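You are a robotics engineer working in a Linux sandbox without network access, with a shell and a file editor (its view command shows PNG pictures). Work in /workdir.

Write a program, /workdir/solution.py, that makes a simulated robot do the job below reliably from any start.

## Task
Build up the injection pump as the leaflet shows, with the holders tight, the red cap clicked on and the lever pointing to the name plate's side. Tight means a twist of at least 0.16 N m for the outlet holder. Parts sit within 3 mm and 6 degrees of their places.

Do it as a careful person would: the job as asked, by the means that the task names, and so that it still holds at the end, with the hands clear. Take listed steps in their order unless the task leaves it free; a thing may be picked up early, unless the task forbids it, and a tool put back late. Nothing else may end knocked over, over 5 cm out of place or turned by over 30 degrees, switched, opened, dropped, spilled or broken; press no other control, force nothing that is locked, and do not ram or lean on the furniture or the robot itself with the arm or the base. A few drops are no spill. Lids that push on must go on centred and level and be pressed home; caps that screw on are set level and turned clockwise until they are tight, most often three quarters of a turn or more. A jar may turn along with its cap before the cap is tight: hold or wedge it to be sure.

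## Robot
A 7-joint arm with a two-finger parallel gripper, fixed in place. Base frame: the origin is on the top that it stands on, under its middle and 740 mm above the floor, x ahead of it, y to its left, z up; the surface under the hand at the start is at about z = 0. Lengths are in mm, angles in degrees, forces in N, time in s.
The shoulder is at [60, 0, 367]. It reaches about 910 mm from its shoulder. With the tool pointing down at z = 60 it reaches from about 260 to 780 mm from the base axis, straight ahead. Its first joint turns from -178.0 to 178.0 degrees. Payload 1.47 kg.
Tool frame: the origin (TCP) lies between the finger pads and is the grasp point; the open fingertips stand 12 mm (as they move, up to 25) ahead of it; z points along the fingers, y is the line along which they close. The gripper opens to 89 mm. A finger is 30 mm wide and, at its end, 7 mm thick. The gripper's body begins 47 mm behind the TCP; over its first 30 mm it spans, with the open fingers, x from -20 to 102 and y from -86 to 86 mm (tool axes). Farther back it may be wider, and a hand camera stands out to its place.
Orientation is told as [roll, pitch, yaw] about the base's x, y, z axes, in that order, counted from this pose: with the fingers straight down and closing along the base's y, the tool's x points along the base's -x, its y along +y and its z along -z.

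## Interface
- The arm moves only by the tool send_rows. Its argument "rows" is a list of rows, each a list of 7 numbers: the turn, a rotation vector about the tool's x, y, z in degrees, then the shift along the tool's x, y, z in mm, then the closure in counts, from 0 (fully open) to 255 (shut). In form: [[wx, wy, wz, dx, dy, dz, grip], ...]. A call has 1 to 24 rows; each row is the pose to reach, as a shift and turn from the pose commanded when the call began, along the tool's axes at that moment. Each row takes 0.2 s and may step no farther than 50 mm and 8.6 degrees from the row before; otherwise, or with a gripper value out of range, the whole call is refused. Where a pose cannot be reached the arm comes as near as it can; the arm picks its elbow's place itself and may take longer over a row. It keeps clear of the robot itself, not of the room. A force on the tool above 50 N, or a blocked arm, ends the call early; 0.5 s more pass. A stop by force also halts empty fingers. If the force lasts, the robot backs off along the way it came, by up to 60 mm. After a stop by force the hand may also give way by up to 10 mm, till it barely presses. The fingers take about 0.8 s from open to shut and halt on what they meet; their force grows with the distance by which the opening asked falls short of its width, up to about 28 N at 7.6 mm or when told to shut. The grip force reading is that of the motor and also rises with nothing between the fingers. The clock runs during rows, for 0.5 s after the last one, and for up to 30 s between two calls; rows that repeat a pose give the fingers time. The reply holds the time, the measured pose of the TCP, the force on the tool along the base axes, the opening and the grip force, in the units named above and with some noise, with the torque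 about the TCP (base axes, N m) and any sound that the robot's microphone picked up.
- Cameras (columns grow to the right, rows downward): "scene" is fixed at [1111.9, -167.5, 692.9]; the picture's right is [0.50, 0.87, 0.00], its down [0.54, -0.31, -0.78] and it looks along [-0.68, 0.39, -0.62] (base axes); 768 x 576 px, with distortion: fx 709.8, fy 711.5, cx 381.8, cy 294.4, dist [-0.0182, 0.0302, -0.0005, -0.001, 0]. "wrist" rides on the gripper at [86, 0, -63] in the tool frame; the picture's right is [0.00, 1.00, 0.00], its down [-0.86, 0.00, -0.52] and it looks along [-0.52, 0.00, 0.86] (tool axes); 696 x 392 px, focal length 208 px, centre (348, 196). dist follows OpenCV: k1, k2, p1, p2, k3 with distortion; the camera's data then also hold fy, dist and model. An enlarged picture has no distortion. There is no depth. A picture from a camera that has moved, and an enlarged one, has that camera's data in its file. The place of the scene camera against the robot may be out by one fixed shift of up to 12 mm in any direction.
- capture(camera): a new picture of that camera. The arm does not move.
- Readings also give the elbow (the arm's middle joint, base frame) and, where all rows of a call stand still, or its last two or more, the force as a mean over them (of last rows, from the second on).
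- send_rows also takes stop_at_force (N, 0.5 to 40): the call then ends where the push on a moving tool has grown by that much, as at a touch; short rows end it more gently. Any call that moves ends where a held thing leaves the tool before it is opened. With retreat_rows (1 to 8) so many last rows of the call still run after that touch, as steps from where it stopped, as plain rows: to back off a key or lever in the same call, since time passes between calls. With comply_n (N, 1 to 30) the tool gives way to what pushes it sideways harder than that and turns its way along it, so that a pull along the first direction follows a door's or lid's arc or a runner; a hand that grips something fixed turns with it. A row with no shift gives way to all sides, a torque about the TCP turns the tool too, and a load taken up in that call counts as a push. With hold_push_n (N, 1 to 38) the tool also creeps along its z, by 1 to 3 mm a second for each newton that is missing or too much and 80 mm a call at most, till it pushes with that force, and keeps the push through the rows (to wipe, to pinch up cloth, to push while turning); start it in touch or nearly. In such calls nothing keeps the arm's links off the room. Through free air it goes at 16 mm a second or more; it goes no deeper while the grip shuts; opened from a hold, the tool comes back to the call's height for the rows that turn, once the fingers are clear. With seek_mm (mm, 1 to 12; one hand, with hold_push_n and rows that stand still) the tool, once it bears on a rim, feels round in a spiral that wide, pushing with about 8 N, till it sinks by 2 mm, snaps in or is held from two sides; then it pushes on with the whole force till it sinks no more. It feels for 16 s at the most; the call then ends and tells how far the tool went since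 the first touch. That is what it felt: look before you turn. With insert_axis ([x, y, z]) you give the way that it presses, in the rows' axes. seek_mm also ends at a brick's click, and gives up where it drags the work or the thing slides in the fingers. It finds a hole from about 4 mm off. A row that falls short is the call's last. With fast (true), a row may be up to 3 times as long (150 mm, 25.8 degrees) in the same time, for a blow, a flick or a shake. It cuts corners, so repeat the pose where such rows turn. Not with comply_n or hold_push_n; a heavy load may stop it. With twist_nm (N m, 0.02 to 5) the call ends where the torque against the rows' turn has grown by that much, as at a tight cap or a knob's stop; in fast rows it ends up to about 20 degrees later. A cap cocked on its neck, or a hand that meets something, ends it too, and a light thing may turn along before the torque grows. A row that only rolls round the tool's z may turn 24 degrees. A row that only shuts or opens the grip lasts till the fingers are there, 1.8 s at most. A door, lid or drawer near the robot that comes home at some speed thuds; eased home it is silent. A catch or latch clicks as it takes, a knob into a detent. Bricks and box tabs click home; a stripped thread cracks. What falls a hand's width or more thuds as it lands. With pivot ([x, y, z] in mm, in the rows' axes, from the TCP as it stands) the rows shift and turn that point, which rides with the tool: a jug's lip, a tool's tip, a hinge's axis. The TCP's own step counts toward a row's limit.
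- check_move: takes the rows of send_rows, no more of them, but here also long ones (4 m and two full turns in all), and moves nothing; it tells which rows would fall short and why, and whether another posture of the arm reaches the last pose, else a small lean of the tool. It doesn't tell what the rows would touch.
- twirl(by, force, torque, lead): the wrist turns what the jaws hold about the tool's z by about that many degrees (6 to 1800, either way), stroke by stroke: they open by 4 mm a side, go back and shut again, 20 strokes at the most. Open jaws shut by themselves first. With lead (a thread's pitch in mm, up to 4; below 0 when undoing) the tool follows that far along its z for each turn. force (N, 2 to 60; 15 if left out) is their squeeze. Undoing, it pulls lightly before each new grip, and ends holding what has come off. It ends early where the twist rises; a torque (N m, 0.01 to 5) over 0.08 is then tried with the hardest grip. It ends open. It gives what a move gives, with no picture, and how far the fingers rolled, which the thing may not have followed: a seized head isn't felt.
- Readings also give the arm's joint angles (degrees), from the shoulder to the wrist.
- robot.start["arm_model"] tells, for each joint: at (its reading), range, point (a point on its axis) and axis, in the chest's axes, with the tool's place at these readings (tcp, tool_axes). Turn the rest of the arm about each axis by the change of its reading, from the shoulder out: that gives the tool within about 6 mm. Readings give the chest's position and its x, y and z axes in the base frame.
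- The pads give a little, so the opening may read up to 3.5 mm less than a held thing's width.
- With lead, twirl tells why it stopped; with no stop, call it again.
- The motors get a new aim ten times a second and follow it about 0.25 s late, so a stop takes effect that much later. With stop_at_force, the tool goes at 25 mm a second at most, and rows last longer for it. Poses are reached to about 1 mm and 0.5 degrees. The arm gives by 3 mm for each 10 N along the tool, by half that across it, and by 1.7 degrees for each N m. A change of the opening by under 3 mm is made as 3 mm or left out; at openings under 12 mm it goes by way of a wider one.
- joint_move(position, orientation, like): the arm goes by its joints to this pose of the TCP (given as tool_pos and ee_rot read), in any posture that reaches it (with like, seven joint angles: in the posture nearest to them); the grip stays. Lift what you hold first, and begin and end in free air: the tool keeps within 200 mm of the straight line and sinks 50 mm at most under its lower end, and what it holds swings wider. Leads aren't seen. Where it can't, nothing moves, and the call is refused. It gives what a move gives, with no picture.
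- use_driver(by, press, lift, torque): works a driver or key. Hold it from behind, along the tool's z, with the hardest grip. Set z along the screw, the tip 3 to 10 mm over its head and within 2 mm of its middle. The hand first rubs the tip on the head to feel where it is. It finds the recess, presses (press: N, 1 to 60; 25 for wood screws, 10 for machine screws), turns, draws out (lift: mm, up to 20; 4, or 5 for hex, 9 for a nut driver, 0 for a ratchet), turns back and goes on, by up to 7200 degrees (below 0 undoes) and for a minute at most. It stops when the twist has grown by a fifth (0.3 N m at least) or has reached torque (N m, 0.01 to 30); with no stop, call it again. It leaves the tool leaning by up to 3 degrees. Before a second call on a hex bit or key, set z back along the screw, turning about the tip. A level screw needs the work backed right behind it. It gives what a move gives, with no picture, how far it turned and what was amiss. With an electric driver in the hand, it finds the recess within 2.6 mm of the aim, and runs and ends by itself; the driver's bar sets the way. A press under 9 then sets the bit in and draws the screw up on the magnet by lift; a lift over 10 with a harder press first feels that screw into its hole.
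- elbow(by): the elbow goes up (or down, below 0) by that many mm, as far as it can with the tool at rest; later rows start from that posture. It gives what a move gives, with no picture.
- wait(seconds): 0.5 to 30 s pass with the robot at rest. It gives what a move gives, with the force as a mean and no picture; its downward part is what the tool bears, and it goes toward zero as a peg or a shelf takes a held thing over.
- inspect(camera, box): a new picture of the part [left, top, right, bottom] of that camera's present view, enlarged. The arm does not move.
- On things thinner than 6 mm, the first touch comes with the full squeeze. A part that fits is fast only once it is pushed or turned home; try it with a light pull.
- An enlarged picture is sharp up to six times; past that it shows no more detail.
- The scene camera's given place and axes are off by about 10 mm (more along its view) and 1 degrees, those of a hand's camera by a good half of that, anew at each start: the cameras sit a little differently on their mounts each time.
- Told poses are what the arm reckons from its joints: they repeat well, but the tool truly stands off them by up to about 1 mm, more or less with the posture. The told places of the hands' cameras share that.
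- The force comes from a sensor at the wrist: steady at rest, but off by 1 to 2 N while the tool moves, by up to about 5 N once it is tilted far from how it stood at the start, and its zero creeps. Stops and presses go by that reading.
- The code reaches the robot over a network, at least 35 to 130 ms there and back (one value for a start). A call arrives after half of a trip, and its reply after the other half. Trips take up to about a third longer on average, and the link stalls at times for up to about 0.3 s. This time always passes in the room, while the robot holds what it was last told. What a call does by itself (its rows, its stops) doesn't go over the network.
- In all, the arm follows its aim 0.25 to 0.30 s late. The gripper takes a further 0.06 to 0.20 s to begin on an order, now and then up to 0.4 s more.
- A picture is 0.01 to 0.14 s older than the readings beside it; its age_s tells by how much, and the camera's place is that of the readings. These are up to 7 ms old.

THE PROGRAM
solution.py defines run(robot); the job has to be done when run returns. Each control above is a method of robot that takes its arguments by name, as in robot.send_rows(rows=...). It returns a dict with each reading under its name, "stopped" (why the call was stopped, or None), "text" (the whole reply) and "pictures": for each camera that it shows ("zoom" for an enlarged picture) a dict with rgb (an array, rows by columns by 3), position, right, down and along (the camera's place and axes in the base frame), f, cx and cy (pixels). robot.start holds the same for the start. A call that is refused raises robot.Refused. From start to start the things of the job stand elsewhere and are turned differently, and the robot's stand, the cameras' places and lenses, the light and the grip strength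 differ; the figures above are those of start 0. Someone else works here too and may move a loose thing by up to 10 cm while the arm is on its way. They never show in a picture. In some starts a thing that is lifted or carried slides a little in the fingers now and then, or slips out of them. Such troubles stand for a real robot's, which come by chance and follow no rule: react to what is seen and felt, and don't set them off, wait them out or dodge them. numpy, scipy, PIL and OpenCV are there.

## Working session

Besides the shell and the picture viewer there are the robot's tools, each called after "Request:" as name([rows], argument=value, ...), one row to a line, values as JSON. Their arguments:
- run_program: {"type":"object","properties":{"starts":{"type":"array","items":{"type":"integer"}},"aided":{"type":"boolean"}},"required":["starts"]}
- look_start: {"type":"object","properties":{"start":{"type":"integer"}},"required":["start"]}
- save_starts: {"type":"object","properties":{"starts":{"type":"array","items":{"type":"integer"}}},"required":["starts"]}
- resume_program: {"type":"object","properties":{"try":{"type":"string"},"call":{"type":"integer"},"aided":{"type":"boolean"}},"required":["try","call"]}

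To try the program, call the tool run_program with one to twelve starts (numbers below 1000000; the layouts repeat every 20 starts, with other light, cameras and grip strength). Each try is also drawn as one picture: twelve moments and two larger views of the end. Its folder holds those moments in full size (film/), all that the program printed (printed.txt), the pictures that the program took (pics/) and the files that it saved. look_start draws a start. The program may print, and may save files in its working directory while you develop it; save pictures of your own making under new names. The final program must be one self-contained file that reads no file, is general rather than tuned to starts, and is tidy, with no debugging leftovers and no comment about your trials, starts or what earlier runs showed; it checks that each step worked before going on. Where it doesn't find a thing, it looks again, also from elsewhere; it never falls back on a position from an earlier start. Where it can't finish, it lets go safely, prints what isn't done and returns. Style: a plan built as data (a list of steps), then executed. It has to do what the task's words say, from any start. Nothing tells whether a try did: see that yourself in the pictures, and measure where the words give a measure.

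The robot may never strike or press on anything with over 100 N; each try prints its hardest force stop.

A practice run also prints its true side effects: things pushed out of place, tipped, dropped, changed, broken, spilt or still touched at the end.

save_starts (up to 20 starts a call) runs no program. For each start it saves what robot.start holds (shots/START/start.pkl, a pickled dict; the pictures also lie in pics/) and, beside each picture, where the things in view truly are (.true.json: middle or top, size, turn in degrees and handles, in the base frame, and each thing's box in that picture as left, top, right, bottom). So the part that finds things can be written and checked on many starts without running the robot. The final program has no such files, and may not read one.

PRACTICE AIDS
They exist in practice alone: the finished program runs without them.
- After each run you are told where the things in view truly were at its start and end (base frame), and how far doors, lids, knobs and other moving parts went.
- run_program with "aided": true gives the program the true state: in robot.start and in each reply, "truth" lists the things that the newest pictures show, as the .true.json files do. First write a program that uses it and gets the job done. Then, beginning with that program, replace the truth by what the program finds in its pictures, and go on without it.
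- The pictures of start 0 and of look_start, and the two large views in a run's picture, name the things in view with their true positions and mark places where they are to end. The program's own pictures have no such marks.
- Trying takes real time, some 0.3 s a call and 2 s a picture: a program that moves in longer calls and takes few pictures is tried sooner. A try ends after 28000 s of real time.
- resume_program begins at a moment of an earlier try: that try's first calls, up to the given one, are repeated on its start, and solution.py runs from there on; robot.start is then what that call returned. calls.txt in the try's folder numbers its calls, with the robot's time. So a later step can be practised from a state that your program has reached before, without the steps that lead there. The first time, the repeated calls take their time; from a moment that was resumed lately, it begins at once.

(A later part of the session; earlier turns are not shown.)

```bash
cd /workdir && cat src/g_bench.py src/f_plan.py
```

```text
# --------------------------------------------- what is where on the bench

UNKNOWN_ROOM = Thing(Shape(Box((-1200, 1200), (-1200, 1200), (0, 270))), np.eye(4))
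SURVEY_ROUNDS = [  # places in the pump's axes, and the slants to see them from
    (grid([-170, 15, 200, 385], [-270, -80, 110], [20])[[0, 1, 2, 5, 4, 3, 6, 7, 8, 11, 10, 9]], (0, 17, 34)),
    (grid([-150, -40, 110, 290, 400], [-350, -180, 0, 120, 250], [20]), (25, 34, 0))]


def spun(shape, pose, degrees):
    return about_middle(shape, pose, [turn("z", value) for value in degrees])


class Bench:
    """Finds the things on the bench and keeps track of them."""

    def __init__(self, robot):
        self.arm = Arm(robot, self.obstacles)
        self.camera = Camera(self.arm)
        self.scenery = [UNKNOWN_ROOM]
        self.pump = self.block = None
        self.loose, self.fitted = [], {}

    def obstacles(self, but=None):
        things = [STAND, *self.scenery, self.pump, self.block, *self.loose, *self.fitted.values()]
        return [thing for thing in things if thing and thing is not but]

    def covers(self, but=None):
        """What may stand in front of a thing in a picture."""
        carried = [Thing(fingers(self.arm.width), np.eye(4)), self.arm.held]
        return ([thing for thing in self.obstacles(but) if thing is not UNKNOWN_ROOM]
                + [replace(thing, pose=self.arm.pose @ thing.pose) for thing in carried if thing and thing is not but])

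    def at(self, *place):
        """A point given in the pump's axes."""
        return self.pump.pose[:3] @ (*place, 1)

    def spot_pump(self):
        """The pump's rough pose."""
        picture = self.arm.robot.capture(camera="scene")["pictures"]["scene"]
        for spot in green_spots(View(picture, camera_pose(picture))):
            if not self.camera.face(spot, 340):
                continue
            view, pose = self.camera.picture(spot, 260), shift(*spot[:2])
            for spins, reach in ((range(0, 360, 5), 110), (range(-9, 10, 3), 30), (range(-4, 5, 2), 12)):
                score, pose = search(view, PUMP, spun(PUMP, pose, spins), reach, 3.0)
            if score > 0.35:
                return pose
        raise Trouble("the pump is nowhere to be seen")

    def sight_pump(self, pose, rough):
        """The share of the pump's edges that were found from here, and its pose as it appears."""
        if rough:
            view = self.camera.picture(Thing(PUMP, pose).middle, 170)
            _, pose = search(view, PUMP, [pose], 40, 2.5)
            ray = unit(view.eye - Thing(PUMP_MARKS, pose).middle)
            guesses = [search(view, PUMP_MARKS, spun(PUMP, moved(pose, step * ray), range(-3, 4)), 8, 1.0)[1]
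                       for step in range(-28, 29, 4)]
            _, pose = best_of(refine([view], PUMP, guess, (5, 5, 5, 0.4, 0.4, 1), reaches=(3, 2.5, 2, 1.5))
                              for guess in guesses)
        places = carry(pose, np.array([(-85, 0, 88), (29, 0, 102), (128, 0, 78)], float))
        views = [self.camera.picture(place, 44) for place in places]
        guesses = [search(views[1], PUMP_MARKS, [moved(pose, rise * UP)], 4, 0.5)[1] for rise in (-3, 0, 3)]
        return best_of(refine(views, PUMP, guess, (3, 3, 5, 1, 1, 1)) for guess in guesses + [pose])

    def find_pump(self):
        """Finds the pump, and from several views of it also how the wrist camera sits on its mount."""
        pose, sights, tried = self.spot_pump(), [], []
        for slant in (0, 0, 30, 30, 30, 0, 15, 30, 15, 0):
            if not self.camera.face(pose[:3] @ (8, 0, 85, 1), 300 + 2 * slant, unlike=tried, slants=(slant, 15)):
                continue
            tried.append(self.arm.pose)
            share, seen = self.sight_pump(pose, rough=len(sights) < 2)
            note("pump %.2f" % share)  #DBG
            if share > 0.6:
                sights.append((share, self.arm.pose, inv(self.arm.pose @ self.camera.mount) @ seen))
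                pose, disagreement = self.camera.calibrate(*list(zip(*sights))[1:])
                if disagreement > 0.45:
                    sights.pop(np.argmin([sight[0] for sight in sights]))
                elif len(sights) == 5:
                    self.pump = Thing(PUMP, pose)
                    return
        raise Trouble("the pump could not be measured")

    def find_leaflet(self):
        for away in (520, 450, 600):
            middle = self.at(30, 230, 135)
            if not self.camera.face(middle, away, slants=(38, 25), side=-self.pump.pose[:3, 1]):
                continue
            view = self.camera.picture(middle, 0.63 * away)
            feet = [self.pump.pose @ shift(x, y) @ SHEET_LEAN for x, y in grid(range(-50, 111, 40), range(90, 211, 30))]
            _, pose = best_of(search(view, SHEET, spun(SHEET, foot, range(-14, 15, 2)), 25, 4.0) for foot in feet)
            score, pose = search(view, SHEET, spun(SHEET, pose, range(-2, 3)), 12, 3.0)
            note("leaflet %.2f" % score)  #DBG
            if score > 0.7:
                return Thing(SHEET_AND_PROP, pose)
        raise Trouble("the leaflet is nowhere to be seen")

    def find_block(self):
        """Finds the block and the valves and springs that still stand on it."""
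        for x, y in ((300, -25), (300, -170), (330, 110), (120, -200)):
            pose = self.pump.pose @ shift(x, y)
            if not self.camera.face(pose[:3, 3], 420, [STAND]):
                continue
            view = self.camera.picture(pose[:3, 3], 230)
            for spins, reach in ((range(0, 360, 4), 140), ((-3, -1.5, 0, 1.5, 3, 177, 178.5, 180, 181.5, 183), 15)):
                score, pose = search(view, BLOCK, spun(BLOCK, pose, spins), reach, 2.0, WOOD)
            view = self.camera.picture(Thing(BLOCK, pose).middle, 125)
            share, pose = refine([view], BLOCK, pose, (4, 4, 0.1, 0.05, 0.05, 2), reaches=(4, 2.5, 1.5, 1))
            note("block %.2f %.2f" % (score, share))  #DBG
            if score > 0.7 and share > 0.5:
                self.block = Thing(BLOCK, pose)
                return self.take_stock(view)
        raise Trouble("the parts block is nowhere to be seen")

    def take_stock(self, view):
        """Adds the valves and springs that show in their places on the block."""
        for kind, place in STATIONS:
            part = Thing(kind.shape, self.block.pose @ place, kind)
            seen = evidence(view, part, self.covers())
            if seen.edges > 0.4 and seen.colour > 0.25 and all(norm(part.middle - other.middle) > 10 for other in self.loose):
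                self.loose.append(part)

    def missing(self):
        """The kinds of which fewer parts are known than the plan needs."""
        known = [part.kind for part in (*self.loose, *self.fitted.values())]
        return [kind for kind in KINDS if known.count(kind) < sum(step.kind is kind for step in PLAN)]

    def guesses(self, view, pixel, kind, floor):
        """The poses in which a part at rest on a floor best explains the picture round a pixel, and their odds."""
        for number, (tilt, height) in enumerate(kind.rests):
            pose = shift(z=floor + height) @ turn("y", tilt)
            middle = Thing(kind.shape, pose).middle
            pose = moved(pose, view.onto(pixel, middle) - middle)
            turns, radius = not (kind.round and tilt % 180 == 0), kind.shape.radius
            for spins, reach, cell in ((np.arange(0, 360, 170 / radius), radius, 1.5), (range(-6, 7, 2), 4, 0.8)):
                poses = spun(kind.shape, pose, spins if turns else [0])
                score, pose = search(view, kind.shape, poses, reach, cell, kind.tint)
                if score < 0.45:
                    break
            else:
                yield pose, 0.6 if number else 1.0

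    def identify(self, view, point, floor=0.0, kinds=KINDS):
        """The part that best explains what shows at a point, if there is one."""
        best, best_weight, covers = None, 0, self.covers()
        near = view.colours((point + grid(np.arange(-20, 21), np.arange(-20, 21), [0]))[None])
        for kind in kinds:
            if (likeness(near, kind.tint) > 0.5).mean() < 0.02:
                continue
            for guess, odds in self.guesses(view, view.project(point), kind, floor):
                _, pose = refine([view], kind.shape, guess, (2, 2, 0.3, 0.5, 0.5, 4), covers, reaches=(2, 1.5, 1))
                part = Thing(kind.shape, pose, kind)
                seen = evidence(view, part, covers)
                gaps = distance(covers, carry(pose, kind.shape.surface()) + 2 * UP)
                clear = gaps.min() > -3 and np.mean(gaps < 1) < 0.15
                weight = odds * (seen.edges - 0.38) * seen.length * np.sqrt(seen.colour)
                LOG.append((point, part, seen, clear, weight))  #DBG
                if clear and seen.shown > 0.5 and seen.colour > 0.18 and weight > best_weight:
                    best, best_weight = part, weight
        return best

    def measure(self, part):
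        """Corrects a loose part's pose from close by; tells whether it is still there."""
        view, covers = self.camera.picture(part.middle, part.shape.radius + 10), self.covers(but=part)
        changes = twist(grid(steps_to(4, 0.6), steps_to(4, 0.6), [0], [0], [0], steps_to(4, 2)))
        guess = likeliest(view, part.shape, about_middle(part.shape, part.pose, changes), covers)
        share, pose = refine([view], part.shape, guess, (1, 1, 0.5, 0.5, 0.5, 2), covers)
        note("measure %.2f" % share, between(part.pose, pose))  #DBG
        if share > 0.45:
            part.pose = pose
        return share > 0.45

    def measure_load(self):
        """Corrects the pose of the held part, which may have slid or swung between the pads; tells if it was seen."""
        arm, shape, free = self.arm, self.arm.held.shape, 0.01 if self.arm.held.kind.coiled else 1
        view = self.camera.picture(carry(arm.pose, arm.held.middle[None])[0], shape.radius + 20)
        pads, covers = arm.pose @ shift(z=fingertip(arm.width) - 10), self.covers(but=arm.held)

        def fit(pose, slide, wobble, doubt):
            slides = steps_to(slide, 0.5 + slide / 36)
            changes = twist(grid(slides, [0], slides, [0], steps_to(wobble * free, 2.4), [0]))
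            guess = likeliest(view, shape, about_middle(shape, pose, changes, pads), covers)
            share, pose = refine([view], shape, guess, (1.2, 0.4, 1.2, 0.5 * free, 2 * free, free), covers, pads)
            return share - doubt, pose

        taken = arm.pose @ arm.held.pose
        share, pose = best_of([fit(taken, 0, 0, 0), fit(taken, 4, 5, 0.08)])
        if share < 0.66:
            swung = [fit(pads @ turn("y", swing) @ inv(pads) @ taken, 18, 3, 0) for swing in steps_to(84 * free, 7)]
            likely = [fit(guess, 4, 5, 0.16) for _, guess in sorted(swung, key=lambda each: -each[0])[:4]]
            share, pose = best_of([(share, pose), *likely])
        note("load", np.array([share, share]), between(taken, pose))  #DBG
        if share > 0.35:
            arm.held.pose = inv(arm.pose) @ pose
        return share > 0.35

    def pump_from_here(self, place):
        """The pump's pose as it is seen round a place on it, which takes out the arm's error in this posture."""
        parts = [Placed(piece, inv(self.pump.pose) @ part.pose) for part in self.fitted.values()
                 for piece in part.shape.pieces]
        others = [thing for thing in self.covers(but=self.pump) if thing not in self.fitted.values()]
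        view = self.camera.picture(place, 70)
        share, pose = refine([view], Shape(*PUMP.pieces, *parts), self.pump.pose, (1, 1, 0.7, 0.05, 0.05, 0.1), others)
        note("pump %.2f" % share, between(self.pump.pose, pose))  #DBG
        return pose if share > 0.4 else self.pump.pose

    def free_spots(self):
        """Places on the bench with room round them, those that are handy and far from its edge first."""
        places = grid(range(-160, 361, 20), range(-340, 61, 20), [0])
        to_edge = np.minimum(places - BENCH_TOP.low, BENCH_TOP.high - places)[:, :2].min(1)
        spots = carry(self.pump.pose, places)
        room = distance(self.obstacles(), spots + 5 * UP, far=130)
        costs = np.where(room > 65, abs(norm(spots[:, :2], axis=1) - 480) / 3 - room - np.minimum(to_edge, 200) / 2, np.inf)
        while np.isfinite(costs.min()):
            spot = spots[costs.argmin()]
            costs[norm(spots - spot, axis=1) < 120] = np.inf
            yield spot

    def forget_gone(self, view, parts):
        for part in parts:
            covers = self.covers(but=part)
            _, pose = refine([view], part.shape, part.pose, (1, 1, 0.5, 0.5, 0.5, 2), covers, reaches=(2, 1.5, 1))
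            seen = evidence(view, replace(part, pose=pose), covers)
            if seen.shown > 0.6 and (seen.edges < 0.25 or seen.colour < 0.05):
                self.loose.remove(part)

    def scan(self, view, spot, radius, on_block=False):
        """Adds the parts that show round a spot, on the bench or on the block."""
        floor, ticks = BLOCK.high[2] if on_block else 0, np.arange(-radius, radius, 0.8)
        places = (spot * (1, 1, 0) + grid(ticks, ticks, [floor + 10])).reshape(len(ticks), -1, 3)
        plan, below = view.colours(places), view.onto(view.project(places), floor * UP)
        if on_block:
            unexplained = (likeness(plan, WOOD) < 0.3) & (distance([self.block], below - 15 * UP) < -2)
        else:
            unexplained = norm(edge_directions(plan - cv2.GaussianBlur(plan, (0, 0), 3)), axis=-1) > 0.6
            unexplained &= BENCH_TOP.distance(carry(inv(self.pump.pose), below) - 15 * UP) < -4
        unexplained &= view.shows(places, border=14)
        explained = self.covers(but=self.block if on_block else None)
        for _ in range(12):
            unexplained &= cv2.dilate(view.colours(places, view.silhouettes(explained)), np.ones((11, 11))) == 0
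            _, amount, _, (column, row) = cv2.minMaxLoc(cv2.GaussianBlur(unexplained.astype(np.float32), (0, 0), 10))
            if amount < 0.05:
                break
            part = self.identify(view, places[row, column], floor, self.missing() if on_block else KINDS)
            explained = [part] if part else []
            self.loose += explained
            unexplained &= norm(places - places[row, column], axis=-1) > 16

    def look_around(self, spot, radius=135, slants=(0, 17, 34)):
        """Brings the list of loose parts up to date round a spot."""
        while distance([STAND], spot * (1, 1, 0) + 85 * UP) < 25:
            spot = spot + 10 * unit(self.pump.pose[:3, 3] - spot) * (1, 1, 0)
        if self.camera.face(spot, 420, [STAND], slants=slants):
            view = self.camera.picture(spot, radius)
            self.forget_gone(view, [part for part in self.loose if norm((part.middle - spot)[:2]) < radius])
            self.scan(view, spot, radius)
            if VALVE in self.missing() or SPRING in self.missing():
                self.take_stock(view)

    def look_at_block(self):
        if self.camera.face(self.block.middle, 380, [STAND]):
            view = self.camera.picture(self.block.middle, 125)
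            self.take_stock(view)
            self.scan(view, self.block.middle, 125, on_block=True)

    def examine(self, part):
        """Looks at a part from close by, to be sure of what it is and how it lies."""
        floor = BLOCK.high[2] if part.middle[2] > BLOCK.high[2] else 0
        if self.camera.face(part.middle, 250, self.obstacles(but=part), slants=(30, 45, 17, 0)):
            self.loose.remove(part)
            found = self.identify(self.camera.picture(part.middle, 70), part.middle, floor)
            note("examine", part.kind.name, part.middle.round(), "%.0f" % angle(part.pose[:3, 2], UP), "->", found and (found.kind.name, "%.0f" % angle(found.pose[:3, 2], UP), (found.middle - part.middle).round(1)))  #DBG
            self.loose += [found] if found else []

    def examine_new(self, known):
        """Examines the parts that are not among the known ones, unless they stand in their places on the block."""
        places = np.array([(self.block.pose @ place)[:3, 3] for _, place in STATIONS])
        for part in self.loose[::-1]:
            if part not in known and norm(places - part.pose[:3, 3], axis=1).min() > 2:
                self.examine(part)

    @contextmanager
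    def from_high_up(self):
        """Keeps the arm above everything while it is not known where things are."""
        self.scenery.append(UNKNOWN_ROOM)
        try:
            yield
        finally:
            self.scenery.remove(UNKNOWN_ROOM)

    def survey(self):
        """Forgets the loose things and finds them anew; looks again from elsewhere while any is missing."""
        self.loose, self.block = [], None
        with self.from_high_up():
            self.find_block()
        for again, (spots, slants) in enumerate(SURVEY_ROUNDS):
            known = list(self.loose)
            with self.from_high_up():
                if again:
                    self.look_at_block()
                for spot in carry(self.pump.pose, spots):
                    if self.missing() or not again:
                        self.look_around(spot, slants=slants)
            self.examine_new(known)
            if not self.missing():
                return

    def look_for_missing(self, spot):
        """Looks for missing parts, first round a spot and then everywhere."""
        known = list(self.loose)
        self.look_around(spot, radius=150)
        if self.missing() and norm(spot - self.block.middle) < 220:
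            self.look_at_block()
        self.examine_new(known)
        if self.missing():
            self.survey()

    def explore(self):
        """Finds whatever has not been found yet."""
        if not self.pump:
            self.find_pump()
            self.camera.balance(carry(self.pump.pose, grid(range(-100, 150, 5), range(-170, -65, 5), [0]))[None])
        if UNKNOWN_ROOM in self.scenery:
            self.scenery = [self.find_leaflet(), Thing(NEIGHBOUR, self.pump.pose)]
        self.survey()


# ------------------------------------------------------------------ the job

@dataclass(eq=False)
class Step:
    """One part to fit. Its seat is in the pump's axes; finish tells what is done to it there."""
    name: str
    kind: Kind
    seat: np.ndarray
    finish: str = "nothing"


PLAN = [Step(f"{kind.name} {number}", kind, shift(*port, height), finish)
        for kind, height, finish in ((ELEMENT, 68.7, "nothing"), (VALVE, 111.7, "nothing"), (SPRING, 132.7, "nothing"),
                                     (HOLDER, 100, "tighten"))
        for number, port in enumerate(PORTS, 1)]
PLAN += [Step("lever", LEVER, shift(*SHAFT, 71) @ turn("z", -90)),
         Step("red cap", CAP, shift(*NECK, 70.6), "press"),
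         Step("dipstick", DIPSTICK, shift(*DIPSTICK_HOLE, 28))]
```

```bash
cd /workdir && cat src/h_grips.py src/d_models.py src/e_camera.py
```

```text
# ------------------------------------------------------ choosing the grips

LIFT = 70.0           # the hand comes down on a part, and leaves with it, over this height
LEAST_GAP = 0.8


@dataclass
class Hold:
    """A way to hold a part: the tool's pose in the part's axes."""
    cost: float
    tool: np.ndarray
    width: float


def pad_places(band, tilt):
    """Poses of the tool in the band's axes, with the pads further and less far over the band."""
    tip, facing = fingertip(band.width), turn("y", tilt) @ FINGERS_DOWN
    corners = carry(facing, grid((-PAD_HALF_WIDTH, PAD_HALF_WIDTH), [0], (tip - PAD_LENGTH, tip)))
    side = 1 if facing[0, 2] > -1e-6 else -1
    for past, low in grid((3.5, 5, 7, 10, 15, 20, 26), (-9, -6, -4, -1, 2, 4, 6, 10, 16)):
        yield moved(facing, (side * (past - (side * corners[:, 0]).max()), 0, band.span[0] + low - corners[:, 2].min()))


@lru_cache(maxsize=None)
def holds(kind):
    """The holds in which the pads bear on a band and nothing else touches the part, the firmest first."""
    found = []
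    for band in kind.bands:
        tip, jaws = fingertip(band.width), hand(band.width)
        axis = grid([0], [0], np.arange(*band.span, 0.5))
        for tilt in band.tilts:
            for place in pad_places(band, tilt):
                x, _, z = carry(inv(place), axis).T
                touching = (abs(x) < PAD_HALF_WIDTH - 1) & (z < tip - 1) & (z > tip - PAD_LENGTH + 3)
                contact = 0.5 * touching.sum()
                if contact < min(15 if kind.heavy else 5, np.ptp(band.span) - 1):
                    continue
                for spin in band.spins:
                    tool = band.frame @ turn("z", spin) @ place
                    body = carry(inv(tool), kind.shape.surface(3.0))
                    gaps = jaws.distance(body, far=5)
                    if gaps.min() > -0.3 and (gaps[body[:, 2] < tip - PAD_LENGTH] > 2).all():
                        end_on = max(0, 1 - angle(tool[:3] @ (*EYE, 1) - kind.shape.middle, UP) / 30)
                        cost = ((60 if kind.heavy else 12) / contact + abs(x[touching].mean()) / 25 + 2.5 * end_on
                                + angle(tool[:3, 2], -UP) / 60 + (tip - z[touching].mean()) / 60)
                        found.append(Hold(cost, tool, band.width))
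    return sorted(found, key=lambda hold: hold.cost)


def way_up(tools):
    """The steepest way up along which the pads slide past what is between them."""
    across = tools[..., :3, 1]
    return unit(UP - across * across[..., 2:])


@dataclass
class Approach:
    """A working pose of the tool, and the posture in which the arm comes down to it."""
    cost: float
    tool: np.ndarray
    posture: np.ndarray
    opening: float
    rise: float

    @property
    def above(self):
        return moved(self.tool, self.rise * way_up(self.tool))


class Planner:
    """Finds how a part can be taken so that it can also be put where it is wanted."""

    def __init__(self, bench):
        self.bench, self.arm = bench, bench.arm
        self.failed, self.slid = [], []

    def gaps(self, tools, width, opening, rise, obstacles):
        """For each working pose, the hand's gaps above the bench and from things at several heights over it."""
        corners = np.vstack([Shape(piece).corners for size in (width, opening) for piece in hand(size).pieces])
        gaps = [np.where((tools[:, 2, 2] < 0.1) & (way_up(tools)[:, 2] > 0.7), carry(tools, corners)[..., 2].min(1), 0)]
        for height, size in ((0, opening), (0, width), (12, opening), (25, opening), (45, opening), (rise, opening)):
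            live = np.min(gaps, 0) > LEAST_GAP
            gaps.append(np.zeros(len(tools)))
            if live.any():
                gaps[-1][live] = self.arm.room(moved(tools[live], height * way_up(tools[live])), size, obstacles)
        return np.array(gaps)

    def approaches(self, tools, extra, width, rise, part=None, spare=0.4):
        """For each row of a table of working poses, the best approach to one of them, or None.

        Spare, from 0 to 1, is how much room is kept for what is not known yet.
        """
        flat, obstacles = tools.reshape(-1, 4, 4), self.bench.obstacles(but=part)
        costs, openings = np.full(len(flat), np.inf), np.zeros(len(flat))
        for slack, price in ((11, 0), (5, 1)) if width else ((0, 0),):
            rated = np.flatnonzero(np.repeat(costs.reshape(tools.shape[:2]).min(1) > 2.5, tools.shape[1]))
            opening = min(round(width + slack), int(FULL_OPENING))
            if len(rated):
                gaps = self.gaps(flat[rated], width, opening, rise, obstacles)
                cost = price + (1.2 / np.maximum(gaps, 0.1)).sum(0) + (angle(flat[rated, :3, 2], -UP) / 65) ** 2
                better = (gaps.min(0) > LEAST_GAP + spare) & (cost < costs[rated])
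                costs[rated[better]], openings[rated[better]] = cost[better], opening
        costs += np.broadcast_to(extra, tools.shape[:2]).ravel()
        for other, price in self.failed:
            apart = norm(flat - other, axis=1)
            costs[(apart[:, 3] < 25) & (apart[:, :3].max(1) < 0.2)] += price
        live, postures = np.flatnonzero(np.isfinite(costs)), np.zeros((len(flat), 7))
        if len(live):
            postures[live], efforts = self.arm.postures_for(moved(flat[live], rise * way_up(flat[live])), [flat[live]], spare)
            costs[live] += efforts / 500
        best = costs.reshape(tools.shape[:2]).argmin(1) + tools.shape[1] * np.arange(len(tools))
        return [Approach(costs[at], flat[at], postures[at], openings[at], rise) if np.isfinite(costs[at]) else None
                for at in best]

    def deliveries(self, kind, tools, width, goal, part=None, spare=1.0):
        """For each pose of the tool in the part's axes, the best approach that takes the part to the goal."""
        places = [(moved(pose @ spin, drop * UP), drop / 8) for pose in goal.poses for spin in kind.turns
                  for drop in goal.drops]
        poses, extra = map(np.array, zip(*places))
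        return self.approaches(poses @ tools[:, None], extra, width, goal.rise, part, spare)

    def pickup(self, part, goal, without=None):
        """The cheapest approach to a part from which it can be taken to the goal, and the width gripped."""
        kind, without, best, better_than = part.kind, without or part, None, np.inf
        for width in (band.width for band in kind.bands):
            listed, batch = [hold for hold in holds(kind) if hold.width == width], 8 if kind.round else 60
            for first in range(0, len(listed), batch):
                if listed[first].cost + 2 > better_than:
                    break
                tools = np.array([hold.tool for hold in listed[first:first + batch]])
                picks = self.approaches(part.pose @ kind.turns @ tools[:, None], 0, width, LIFT, without)
                live = [at for at, pick in enumerate(picks) if pick]
                for at, put in zip(live, self.deliveries(kind, tools[live], width, goal, without) if live else []):
                    cost = listed[first + at].cost + picks[at].cost + (put.cost if put else np.inf)
                    if cost < better_than:
                        best, better_than = (replace(picks[at], cost=cost), width), cost
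        return best

    def strokes(self, part):
        """Shifts that slide a part, with little rolling, to where it can be gripped; the best first."""
        axis, body = part.pose[:3, 2], carry(part.pose, part.shape.surface())
        lying, obstacles, rated = abs(axis[2]) < 0.9, self.bench.obstacles(but=part), []
        listed = [hold for hold in holds(part.kind) if hold.width == part.kind.bands[0].width]
        tools = (part.pose @ part.kind.turns @ np.array([hold.tool for hold in listed[::7]])[:, None]).reshape(-1, 4, 4)
        tools = tools[self.gaps(tools, listed[0].width, listed[0].width, LIFT, [])[0] > LEAST_GAP]
        for spin, length in grid(range(0, 360, 10 if lying else 30), (40, 70, 110, 160, 210)):
            stroke = length * turn("z", spin)[:3, :3] @ (unit(axis * (1, 1, 0)) if lying else (1, 0, 0))
            rolling = abs(np.sin(np.radians(spin))) if lying else 0
            path = body + spaced(0, 1, 10 / length)[:, None, None] * stroke
            on_bench = BENCH_TOP.distance(carry(inv(self.bench.pump.pose), path[-1] * (1, 1, 0)) - 15 * UP).max() < -14
            gaps = distance(obstacles, path + 2 * UP).min(1)
            if rolling < 0.4 and on_bench and gaps.min() > min(gaps[0], 2) - 1:
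                pick, = self.approaches(moved(tools, stroke)[None], 0, listed[0].width, LIFT, part, spare=1)
                if pick:
                    repeats = sum(angle(stroke, earlier) < 30 for earlier in self.slid)
                    rated.append((pick.cost + repeats - gaps[-1] / 15 + length * (0.005 + 0.04 * rolling), stroke))
        return [stroke for _, stroke in sorted(rated, key=lambda pair: pair[0])]

    def block_strokes(self, part):
        """Short shifts that slide the block away from a part close beside it."""
        block = self.bench.block
        place = carry(inv(block.pose), part.middle[None])[0]
        away = block.pose[:3, :3] @ (np.clip(place, BLOCK.low, BLOCK.high) - place) * (1, 1, 0)
        others = [thing for thing in self.bench.obstacles(but=block)
                  if thing is not part and not (thing.kind and thing.middle[2] > BLOCK.high[2])]
        strokes = [length * unit(away) for length in (36, 24) if 1 < norm(away) < 60]
        return [stroke for stroke in strokes if distance(others, carry(block.pose, BLOCK.surface()) + stroke).min() > 8]

    def drag(self, thing, strokes):
        """An approach that puts the shut fingertips on a thing, and the first of the strokes that they can make."""
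        body, obstacles = carry(thing.pose, thing.shape.surface(2.0)), self.bench.obstacles(but=thing)
        cores = carry(thing.pose, grid([0], [0], np.array([0.5, 0.1, 0.9]) * thing.shape.high[2]))
        tops = [(*core[:2], body[norm((body - core)[:, :2], axis=1) < 8, 2].max()) for core in cores]
        leans = [turn("ZYZ", (bearing, lean, spin - bearing)) for lean in (0, 12, 17, 22, 28)
                 for spin in range(0, 360, 20) for bearing in range(0, 360 if lean else 1, 30)]
        tools = np.array([shift(*top) @ lean @ FINGERS_DOWN @ shift(z=-fingertip(0)) for top in tops for lean in leans])
        for stroke in strokes:
            usable = tools
            for share in spaced(0, 1, 40 / norm(stroke)):
                if len(usable):
                    usable = usable[self.arm.room(moved(usable, share * stroke - 5 * UP), 0, obstacles) > 1.5]
            if len(usable):
                usable = usable[np.isfinite(self.arm.postures_for(usable, [moved(usable, stroke)], 0)[1])]
            approach, = self.approaches(usable[None], 0, 0, LIFT, thing) if len(usable) else [None]
            if approach:
                return approach, stroke


@dataclass
class Goal:
    """Poses for a part, any of which will do; it may be let go from the heights in drops."""
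    poses: list
    drops: tuple = (0,)
    rise: float = LIFT
# ------------------------------------------------- the pump and its bench
# Pump axes: the origin is on the bench under the middle port, x points to the
# governor's end, and the name plate is on the side of -y.

PORTS = [(-58, 0), (0, 0), (58, 0)]
NECK, SHAFT, DIPSTICK_HOLE = (128, 20), (128, -22), (-112, 0)
PUMP = Shape(
    Box((-130, 154), (-57, 57), (0, 6)), Box((-84, 92), (-35, 35), (6, 55)), Box((-87, 87), (-23, 23), (55, 94)),
    Box((-76, 76), (-28, -23), (60, 88)), Box((92, 150), (-41, 41), (6, 66)), Box((-132, -90), (-24, 24), (6, 66)),
    Box((-146, -132), (-24, 24), (10, 58)),
    *(cylinder(5.5, 6, 11, (x, y)) for x in (-120.5, 143.5) for y in (-47, 47)),
    *(Lathe([(0, 94), (13.5, 94), (13.5, 104.8), (12.3, 106), (9.25, 106), (8.25, 105), (0, 105)], port)
      for port in PORTS),
    Lathe([(0, 66), (14.5, 66), (14.5, 70.6), (10, 70.6), (10, 79.8), (8.8, 81), (6.4, 81), (0, 76)], NECK),
    cylinder(9, 66, 71, SHAFT, exact=True), Box((124, 132), (-26, -18), (71, 85.7), exact=True),
    Lathe([(0, 65), (4.87, 66), (0, 66)], DIPSTICK_HOLE))
PUMP_MARKS = Shape(*(piece for piece in PUMP.pieces if piece.exact))
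BENCH_TOP = Box((-240, 440), (-425, 330), (-30, 0))
NEIGHBOUR = Shape(Box((-460, -243), (-80, 30), (0, 8)), Box((-440, -252), (-72, 22), (0, 105)),
                  *(Box((-660, -220), (108 + 0.6 * z, 420), (z, z + 30)) for z in range(0, 270, 30)),
                  Box((-900, 900), (420, 900), (0, 900)))
SHEET = Shape(Box((-210, 210), (0, 297), (-1, 0), exact=True))
SHEET_AND_PROP = Shape(Box((-213, 213), (-1.5, 300), (-60, 2)), Box((-213, 213), (60, 200), (-170, -60)))
SHEET_LEAN = shift(z=11) @ turn("x", 59)


def ring_mark(radius, height, at):
    return Lathe([(0, height - 0.5), (radius, height), (0, height)], at)


BLOCK = Shape(Box((-75, 75), (-95, 95), (0, 46), exact=True), ring_mark(4, 46, (0, -75)),
              *(ring_mark(9, 46, (x, 75)) for x in (-50, 0, 50)))
WOOD = (0.25, -0.33)


# --------------------------------------------------------------- the parts
# Every part has its origin at its lower end and z upward, as it sits in the pump.

@dataclass(eq=False)
class Band:
    """A place to grip: the pads close along the frame's y and touch along its z, over the span."""
    width: float
    span: tuple
    frame: np.ndarray = field(default_factory=shift)
    spins: range = range(1)
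    tilts: range = range(-180, 180, 15)


@dataclass(eq=False)
class Kind:
    name: str
    shape: Shape
    tint: tuple          # log(red / green) and log(blue / green), less those of the bench
    rests: list          # tilt and origin's height of each way in which it lies or stands
    bands: list
    drop: float          # from this high above its seat it is guided home
    entry: float         # this high above its seat it first meets the pump
    round: bool = True
    heavy: bool = False
    coiled: bool = False  # its outline does not show how it leans

    @property
    def turns(self):
        """The turns about its own axis that leave it looking the same."""
        return np.array([turn("z", spin) for spin in range(0, 360 if self.round else 1, 15)])


def end_to_end(length, lean):
    """The grip on both ends of a part that lies with its top this many degrees below the level."""
    return Band(length + 0.4, (-2, 2), shift(z=length / 2) @ turn("x", 90 + lean), range(0, 360, 180), range(-60, 61, 10))


ELEMENT = Kind(
    "pumping element",
    Shape(Lathe([(0, 0), (4, 0), (4, 11), (8, 11), (8, 37.5), (11.5, 37.5), (11.5, 51.4), (10.9, 52), (5.75, 52),
                 (4.75, 51), (4.75, 41), (0, 41)])),
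    (0, 0), [(0, 0), (180, 52), (82, 5.8)], [Band(23, (37.5, 51.4)), Band(16, (11, 37.5))], drop=15, entry=38)
VALVE = Kind(
    "delivery valve",
    Shape(Lathe([(0, 0), (4.4, 0), (4.4, 9), (11.5, 9), (11.5, 20.4), (10.9, 21), (4.7, 21), (4.7, 30.5), (3.2, 32),
                 (0, 32)])),
    (0, 0), [(90, 11.5), (50, 3.4), (131, 23.5)], [Band(23, (9, 20.4))], drop=4, entry=9)
SPRING = Kind(
    "delivery spring", Shape(Lathe([(5.2, 0.7), (7.7, 0.7), (7.7, 21.5), (5.2, 21.5), (5.2, 0.7)])),
    (-0.35, 0.4), [(0, 0), (90, 7.8)], [Band(15.6, (0, 21))], drop=4, entry=11, coiled=True)
HOLDER = Kind(
    "outlet holder",
    Shape(Lathe([(0, 30), (13.85, 30), (13.85, 1), (14.85, 0), (16.8, 0), (16.8, 39), (14.8, 41), (0, 41)]),
          cylinder(15.3, 41, 68), Lathe([(0, 68), (6.9, 68), (6.9, 77), (5.5, 80), (0, 80)])),
    (0.1, -0.42), [(96.6, 21), (90, 16.8), (0, 0)], [Band(33.6, (0, 39)), end_to_end(80, 6.6)],
    drop=0, entry=54, heavy=True)
CAP = Kind(
    "red cap", Shape(Lathe([(0, 15), (10, 15), (10, 0), (14.5, 0), (14.5, 17), (12.5, 19), (0, 19)])),
    (0.7, 0), [(0, 0), (180, 19), (90, 14.5)], [Band(29, (0, 17))], drop=2, entry=11)
LEVER = Kind(
    "lever",
    Shape(Lathe([(0, 0.3), (11, 0.3), (11, 12.9), (10.4, 13.5), (0, 13.5)]),
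          Box((-4.8, 4.8), (-4.8, 4.8), (13.4, 13.5), exact=True),
          Box((9, 44.8), (-5, 5), (1, 6), exact=True), Box((9, 43.8), (-4, 4), (0, 7), exact=True),
          cylinder(3, 7, 12, (40, 0)), Lathe([(0, 12.15), (4.8, 12.45), (3, 16), (0, 16)], (40, 0))),
    (0, 0), [(0, 0), (176, 14.2)],
    [Band(22, (0, 13), spins=range(0, 360, 30), tilts=range(-45, 46, 15)),
     Band(10, (-14, 14), shift(28, 0, 3.5) @ turn("y", 90), range(0, 360, 180))], drop=6, entry=16, round=False)
DIPSTICK = Kind(
    "dipstick",
    Shape(Lathe([(0, 0), (1.8, 0), (3, 1.2), (0, 1.2)]), cylinder(3, 1.2, 38),
          Lathe([(0, 38), (8, 38), (8, 41), (6.5, 41), (6.5, 62), (4.5, 64), (0, 64)])),
    (0.2, -1.15), [(93.7, 10.2), (0, 8), (180, 64)],
    [Band(13, (43, 62)), Band(6, (2, 36)), end_to_end(64, 3.7)], drop=18, entry=38)
KINDS = [ELEMENT, VALVE, SPRING, HOLDER, CAP, LEVER, DIPSTICK]
STATIONS = [(kind, shift(x, y, z)) for kind, y, z in ((VALVE, 25, 37), (SPRING, -25, 46)) for x in (-50, 0, 50)]
# ------------------------------------------------------- the wrist camera

def camera_pose(picture):
    pose = shift(*picture["position"])
    pose[:3, :3] = np.transpose([picture["right"], picture["down"], picture["along"]])
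    return pose


class Camera:
    """Takes the wrist camera to where it sees a place well, and takes enlarged pictures."""
    AIM = 14.0  # from the tool's axis to the middle of the view that the fingers leave free

    def __init__(self, arm):
        self.arm = arm
        self.whole = View(arm.reading["pictures"]["wrist"], camera_pose(arm.reading["pictures"]["wrist"]))
        self.mount = self.told_mount = inv(arm.pose) @ self.whole.pose
        self.gains = np.ones(3)

    def picture(self, point, radius):
        """An enlarged picture of what lies within a radius of the point."""
        self.arm.rest()
        whole, pose = self.whole, self.arm.pose @ self.mount
        ball = point + radius * unit(grid(*[(-1, 0, 1)] * 3))
        pixels = np.clip(whole.project(carry(whole.pose @ inv(pose), ball)), 0, whole.size)
        half = np.clip((np.ptp(pixels, axis=0) / whole.size).max(), 1 / 6, 1) * whole.size / 2
        centre = np.clip((pixels.min(0) + pixels.max(0)) / 2, half, whole.size - half)
        box = np.r_[centre - half, centre + half].tolist()
        return View(self.arm.robot.inspect(camera="wrist", box=box)["pictures"]["zoom"], pose, self.gains)

    def balance(self, points):
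        """Takes out the colour cast, given a table of points that are mostly on something grey."""
        view = self.picture(points.mean((0, 1)), 120)
        grey = np.median(view.colours(points)[view.shows(points)], 0) / self.gains
        self.gains = grey.mean() / grey

    def viewpoints(self, point, away, slant):
        """Poses of the tool from which the camera sees the point at this slant and distance."""
        back = shift(z=away) @ turn("y", self.AIM) @ FINGERS_DOWN @ shift(*-self.mount[:3, 3])
        return np.array([shift(*point) @ turn("ZYZ", (bearing, slant, spin)) @ back
                         for bearing in (range(0, 360, 45) if slant else [0]) for spin in range(0, 360, 45)])

    def face(self, point, away, covers=(), unlike=(), slants=(0, 17, 34, 48), side=np.zeros(3)):
        """Goes where nothing covers the point, and tells whether it could.

        It prefers to look from the given side, with the tool turned far from its poses in unlike.
        """
        for slant in slants:
            tools = self.viewpoints(point, away, slant)
            tools = tools[self.arm.room(tools, self.arm.width, self.arm.obstacles()) > 20]
            around = point + 12 * grid((-1, 1), (-1, 1), [0])
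            tools = tools[[not hidden(around, eye, covers, 0.8 * away).any() for eye in (tools @ self.mount)[:, :3, 3]]]
            if not len(tools):
                continue
            postures, costs = self.arm.postures_for(tools)
            costs -= [6 * min((norm(between(other, tool)[3:]) for other in unlike), default=0) for tool in tools]
            costs -= 3 * ((tools @ self.mount)[:, :3, 3] - point) @ side
            for best in np.argsort(costs)[:3]:
                if np.isfinite(costs[best]) and self.arm.travel(tools[best], postures[best]):
                    return True
        return False

    def calibrate(self, tools, seen):
        """Finds the true mount from poses of the tool and the pump's poses before the camera there.

        Gives the pump's pose and how well the sights agree on it.
        """
        marks = np.array([(*DIPSTICK_HOLE, 66), (*PORTS[0], 106), (*PORTS[2], 106), (*NECK, 81), (*SHAFT, 85)], float)
        first = tools[0] @ self.mount @ seen[0]
        level = shift(*first[:2, 3]) @ turn("z", np.degrees(np.arctan2(first[1, 0], first[0, 0])))
        leeway = np.r_[10, 10, 15, 1, 1, 1, 50, 50, 0.7, 0.1, 0.1, 10]

        def misfit(change):
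            errors = carry(np.array(tools) @ self.told_mount @ twist(change[:6]) @ seen - level @ twist(change[6:]), marks)
            return np.r_[errors.ravel(), change / leeway]

        fit = least_squares(misfit, np.zeros(12), loss="soft_l1")
        self.mount = self.told_mount @ twist(fit.x[:6])
        return level @ twist(fit.x[6:]), np.sqrt(np.mean(fit.fun[:-12] ** 2))


def green_spots(scene):
    """Places where the scene camera sees green standing out, the likeliest first."""
    ticks = np.arange(-800, 801, 4.0)
    places = grid(ticks, ticks, [55]).reshape(len(ticks), -1, 3)
    plan = scene.colours(places)
    red, green, blue = np.moveaxis(np.log((plan + 8) / (cv2.medianBlur(plan.astype(np.uint8), 75) + 8.0)), -1, 0)
    off_axis = norm(places - scene.onto(scene.centre, places[0, 0]), axis=-1)
    weight = np.clip((np.minimum(green - red, green - blue) - 0.04) / 0.1, 0, 1) * (green < 0) * scene.shows(places)
    weight *= np.exp(-(off_axis / 600) ** 2) * (abs(norm(places, axis=-1) - 500) < 300)
    for _ in range(3):
        spot = places[np.unravel_index(cv2.GaussianBlur(weight, (0, 0), 15).argmax(), weight.shape)]
        for _ in range(3):
            near = norm(places - spot, axis=-1) < 170
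            spot = np.average(places[near], 0, weight[near] + 1e-9)
        weight[near] = 0
        yield spot
```

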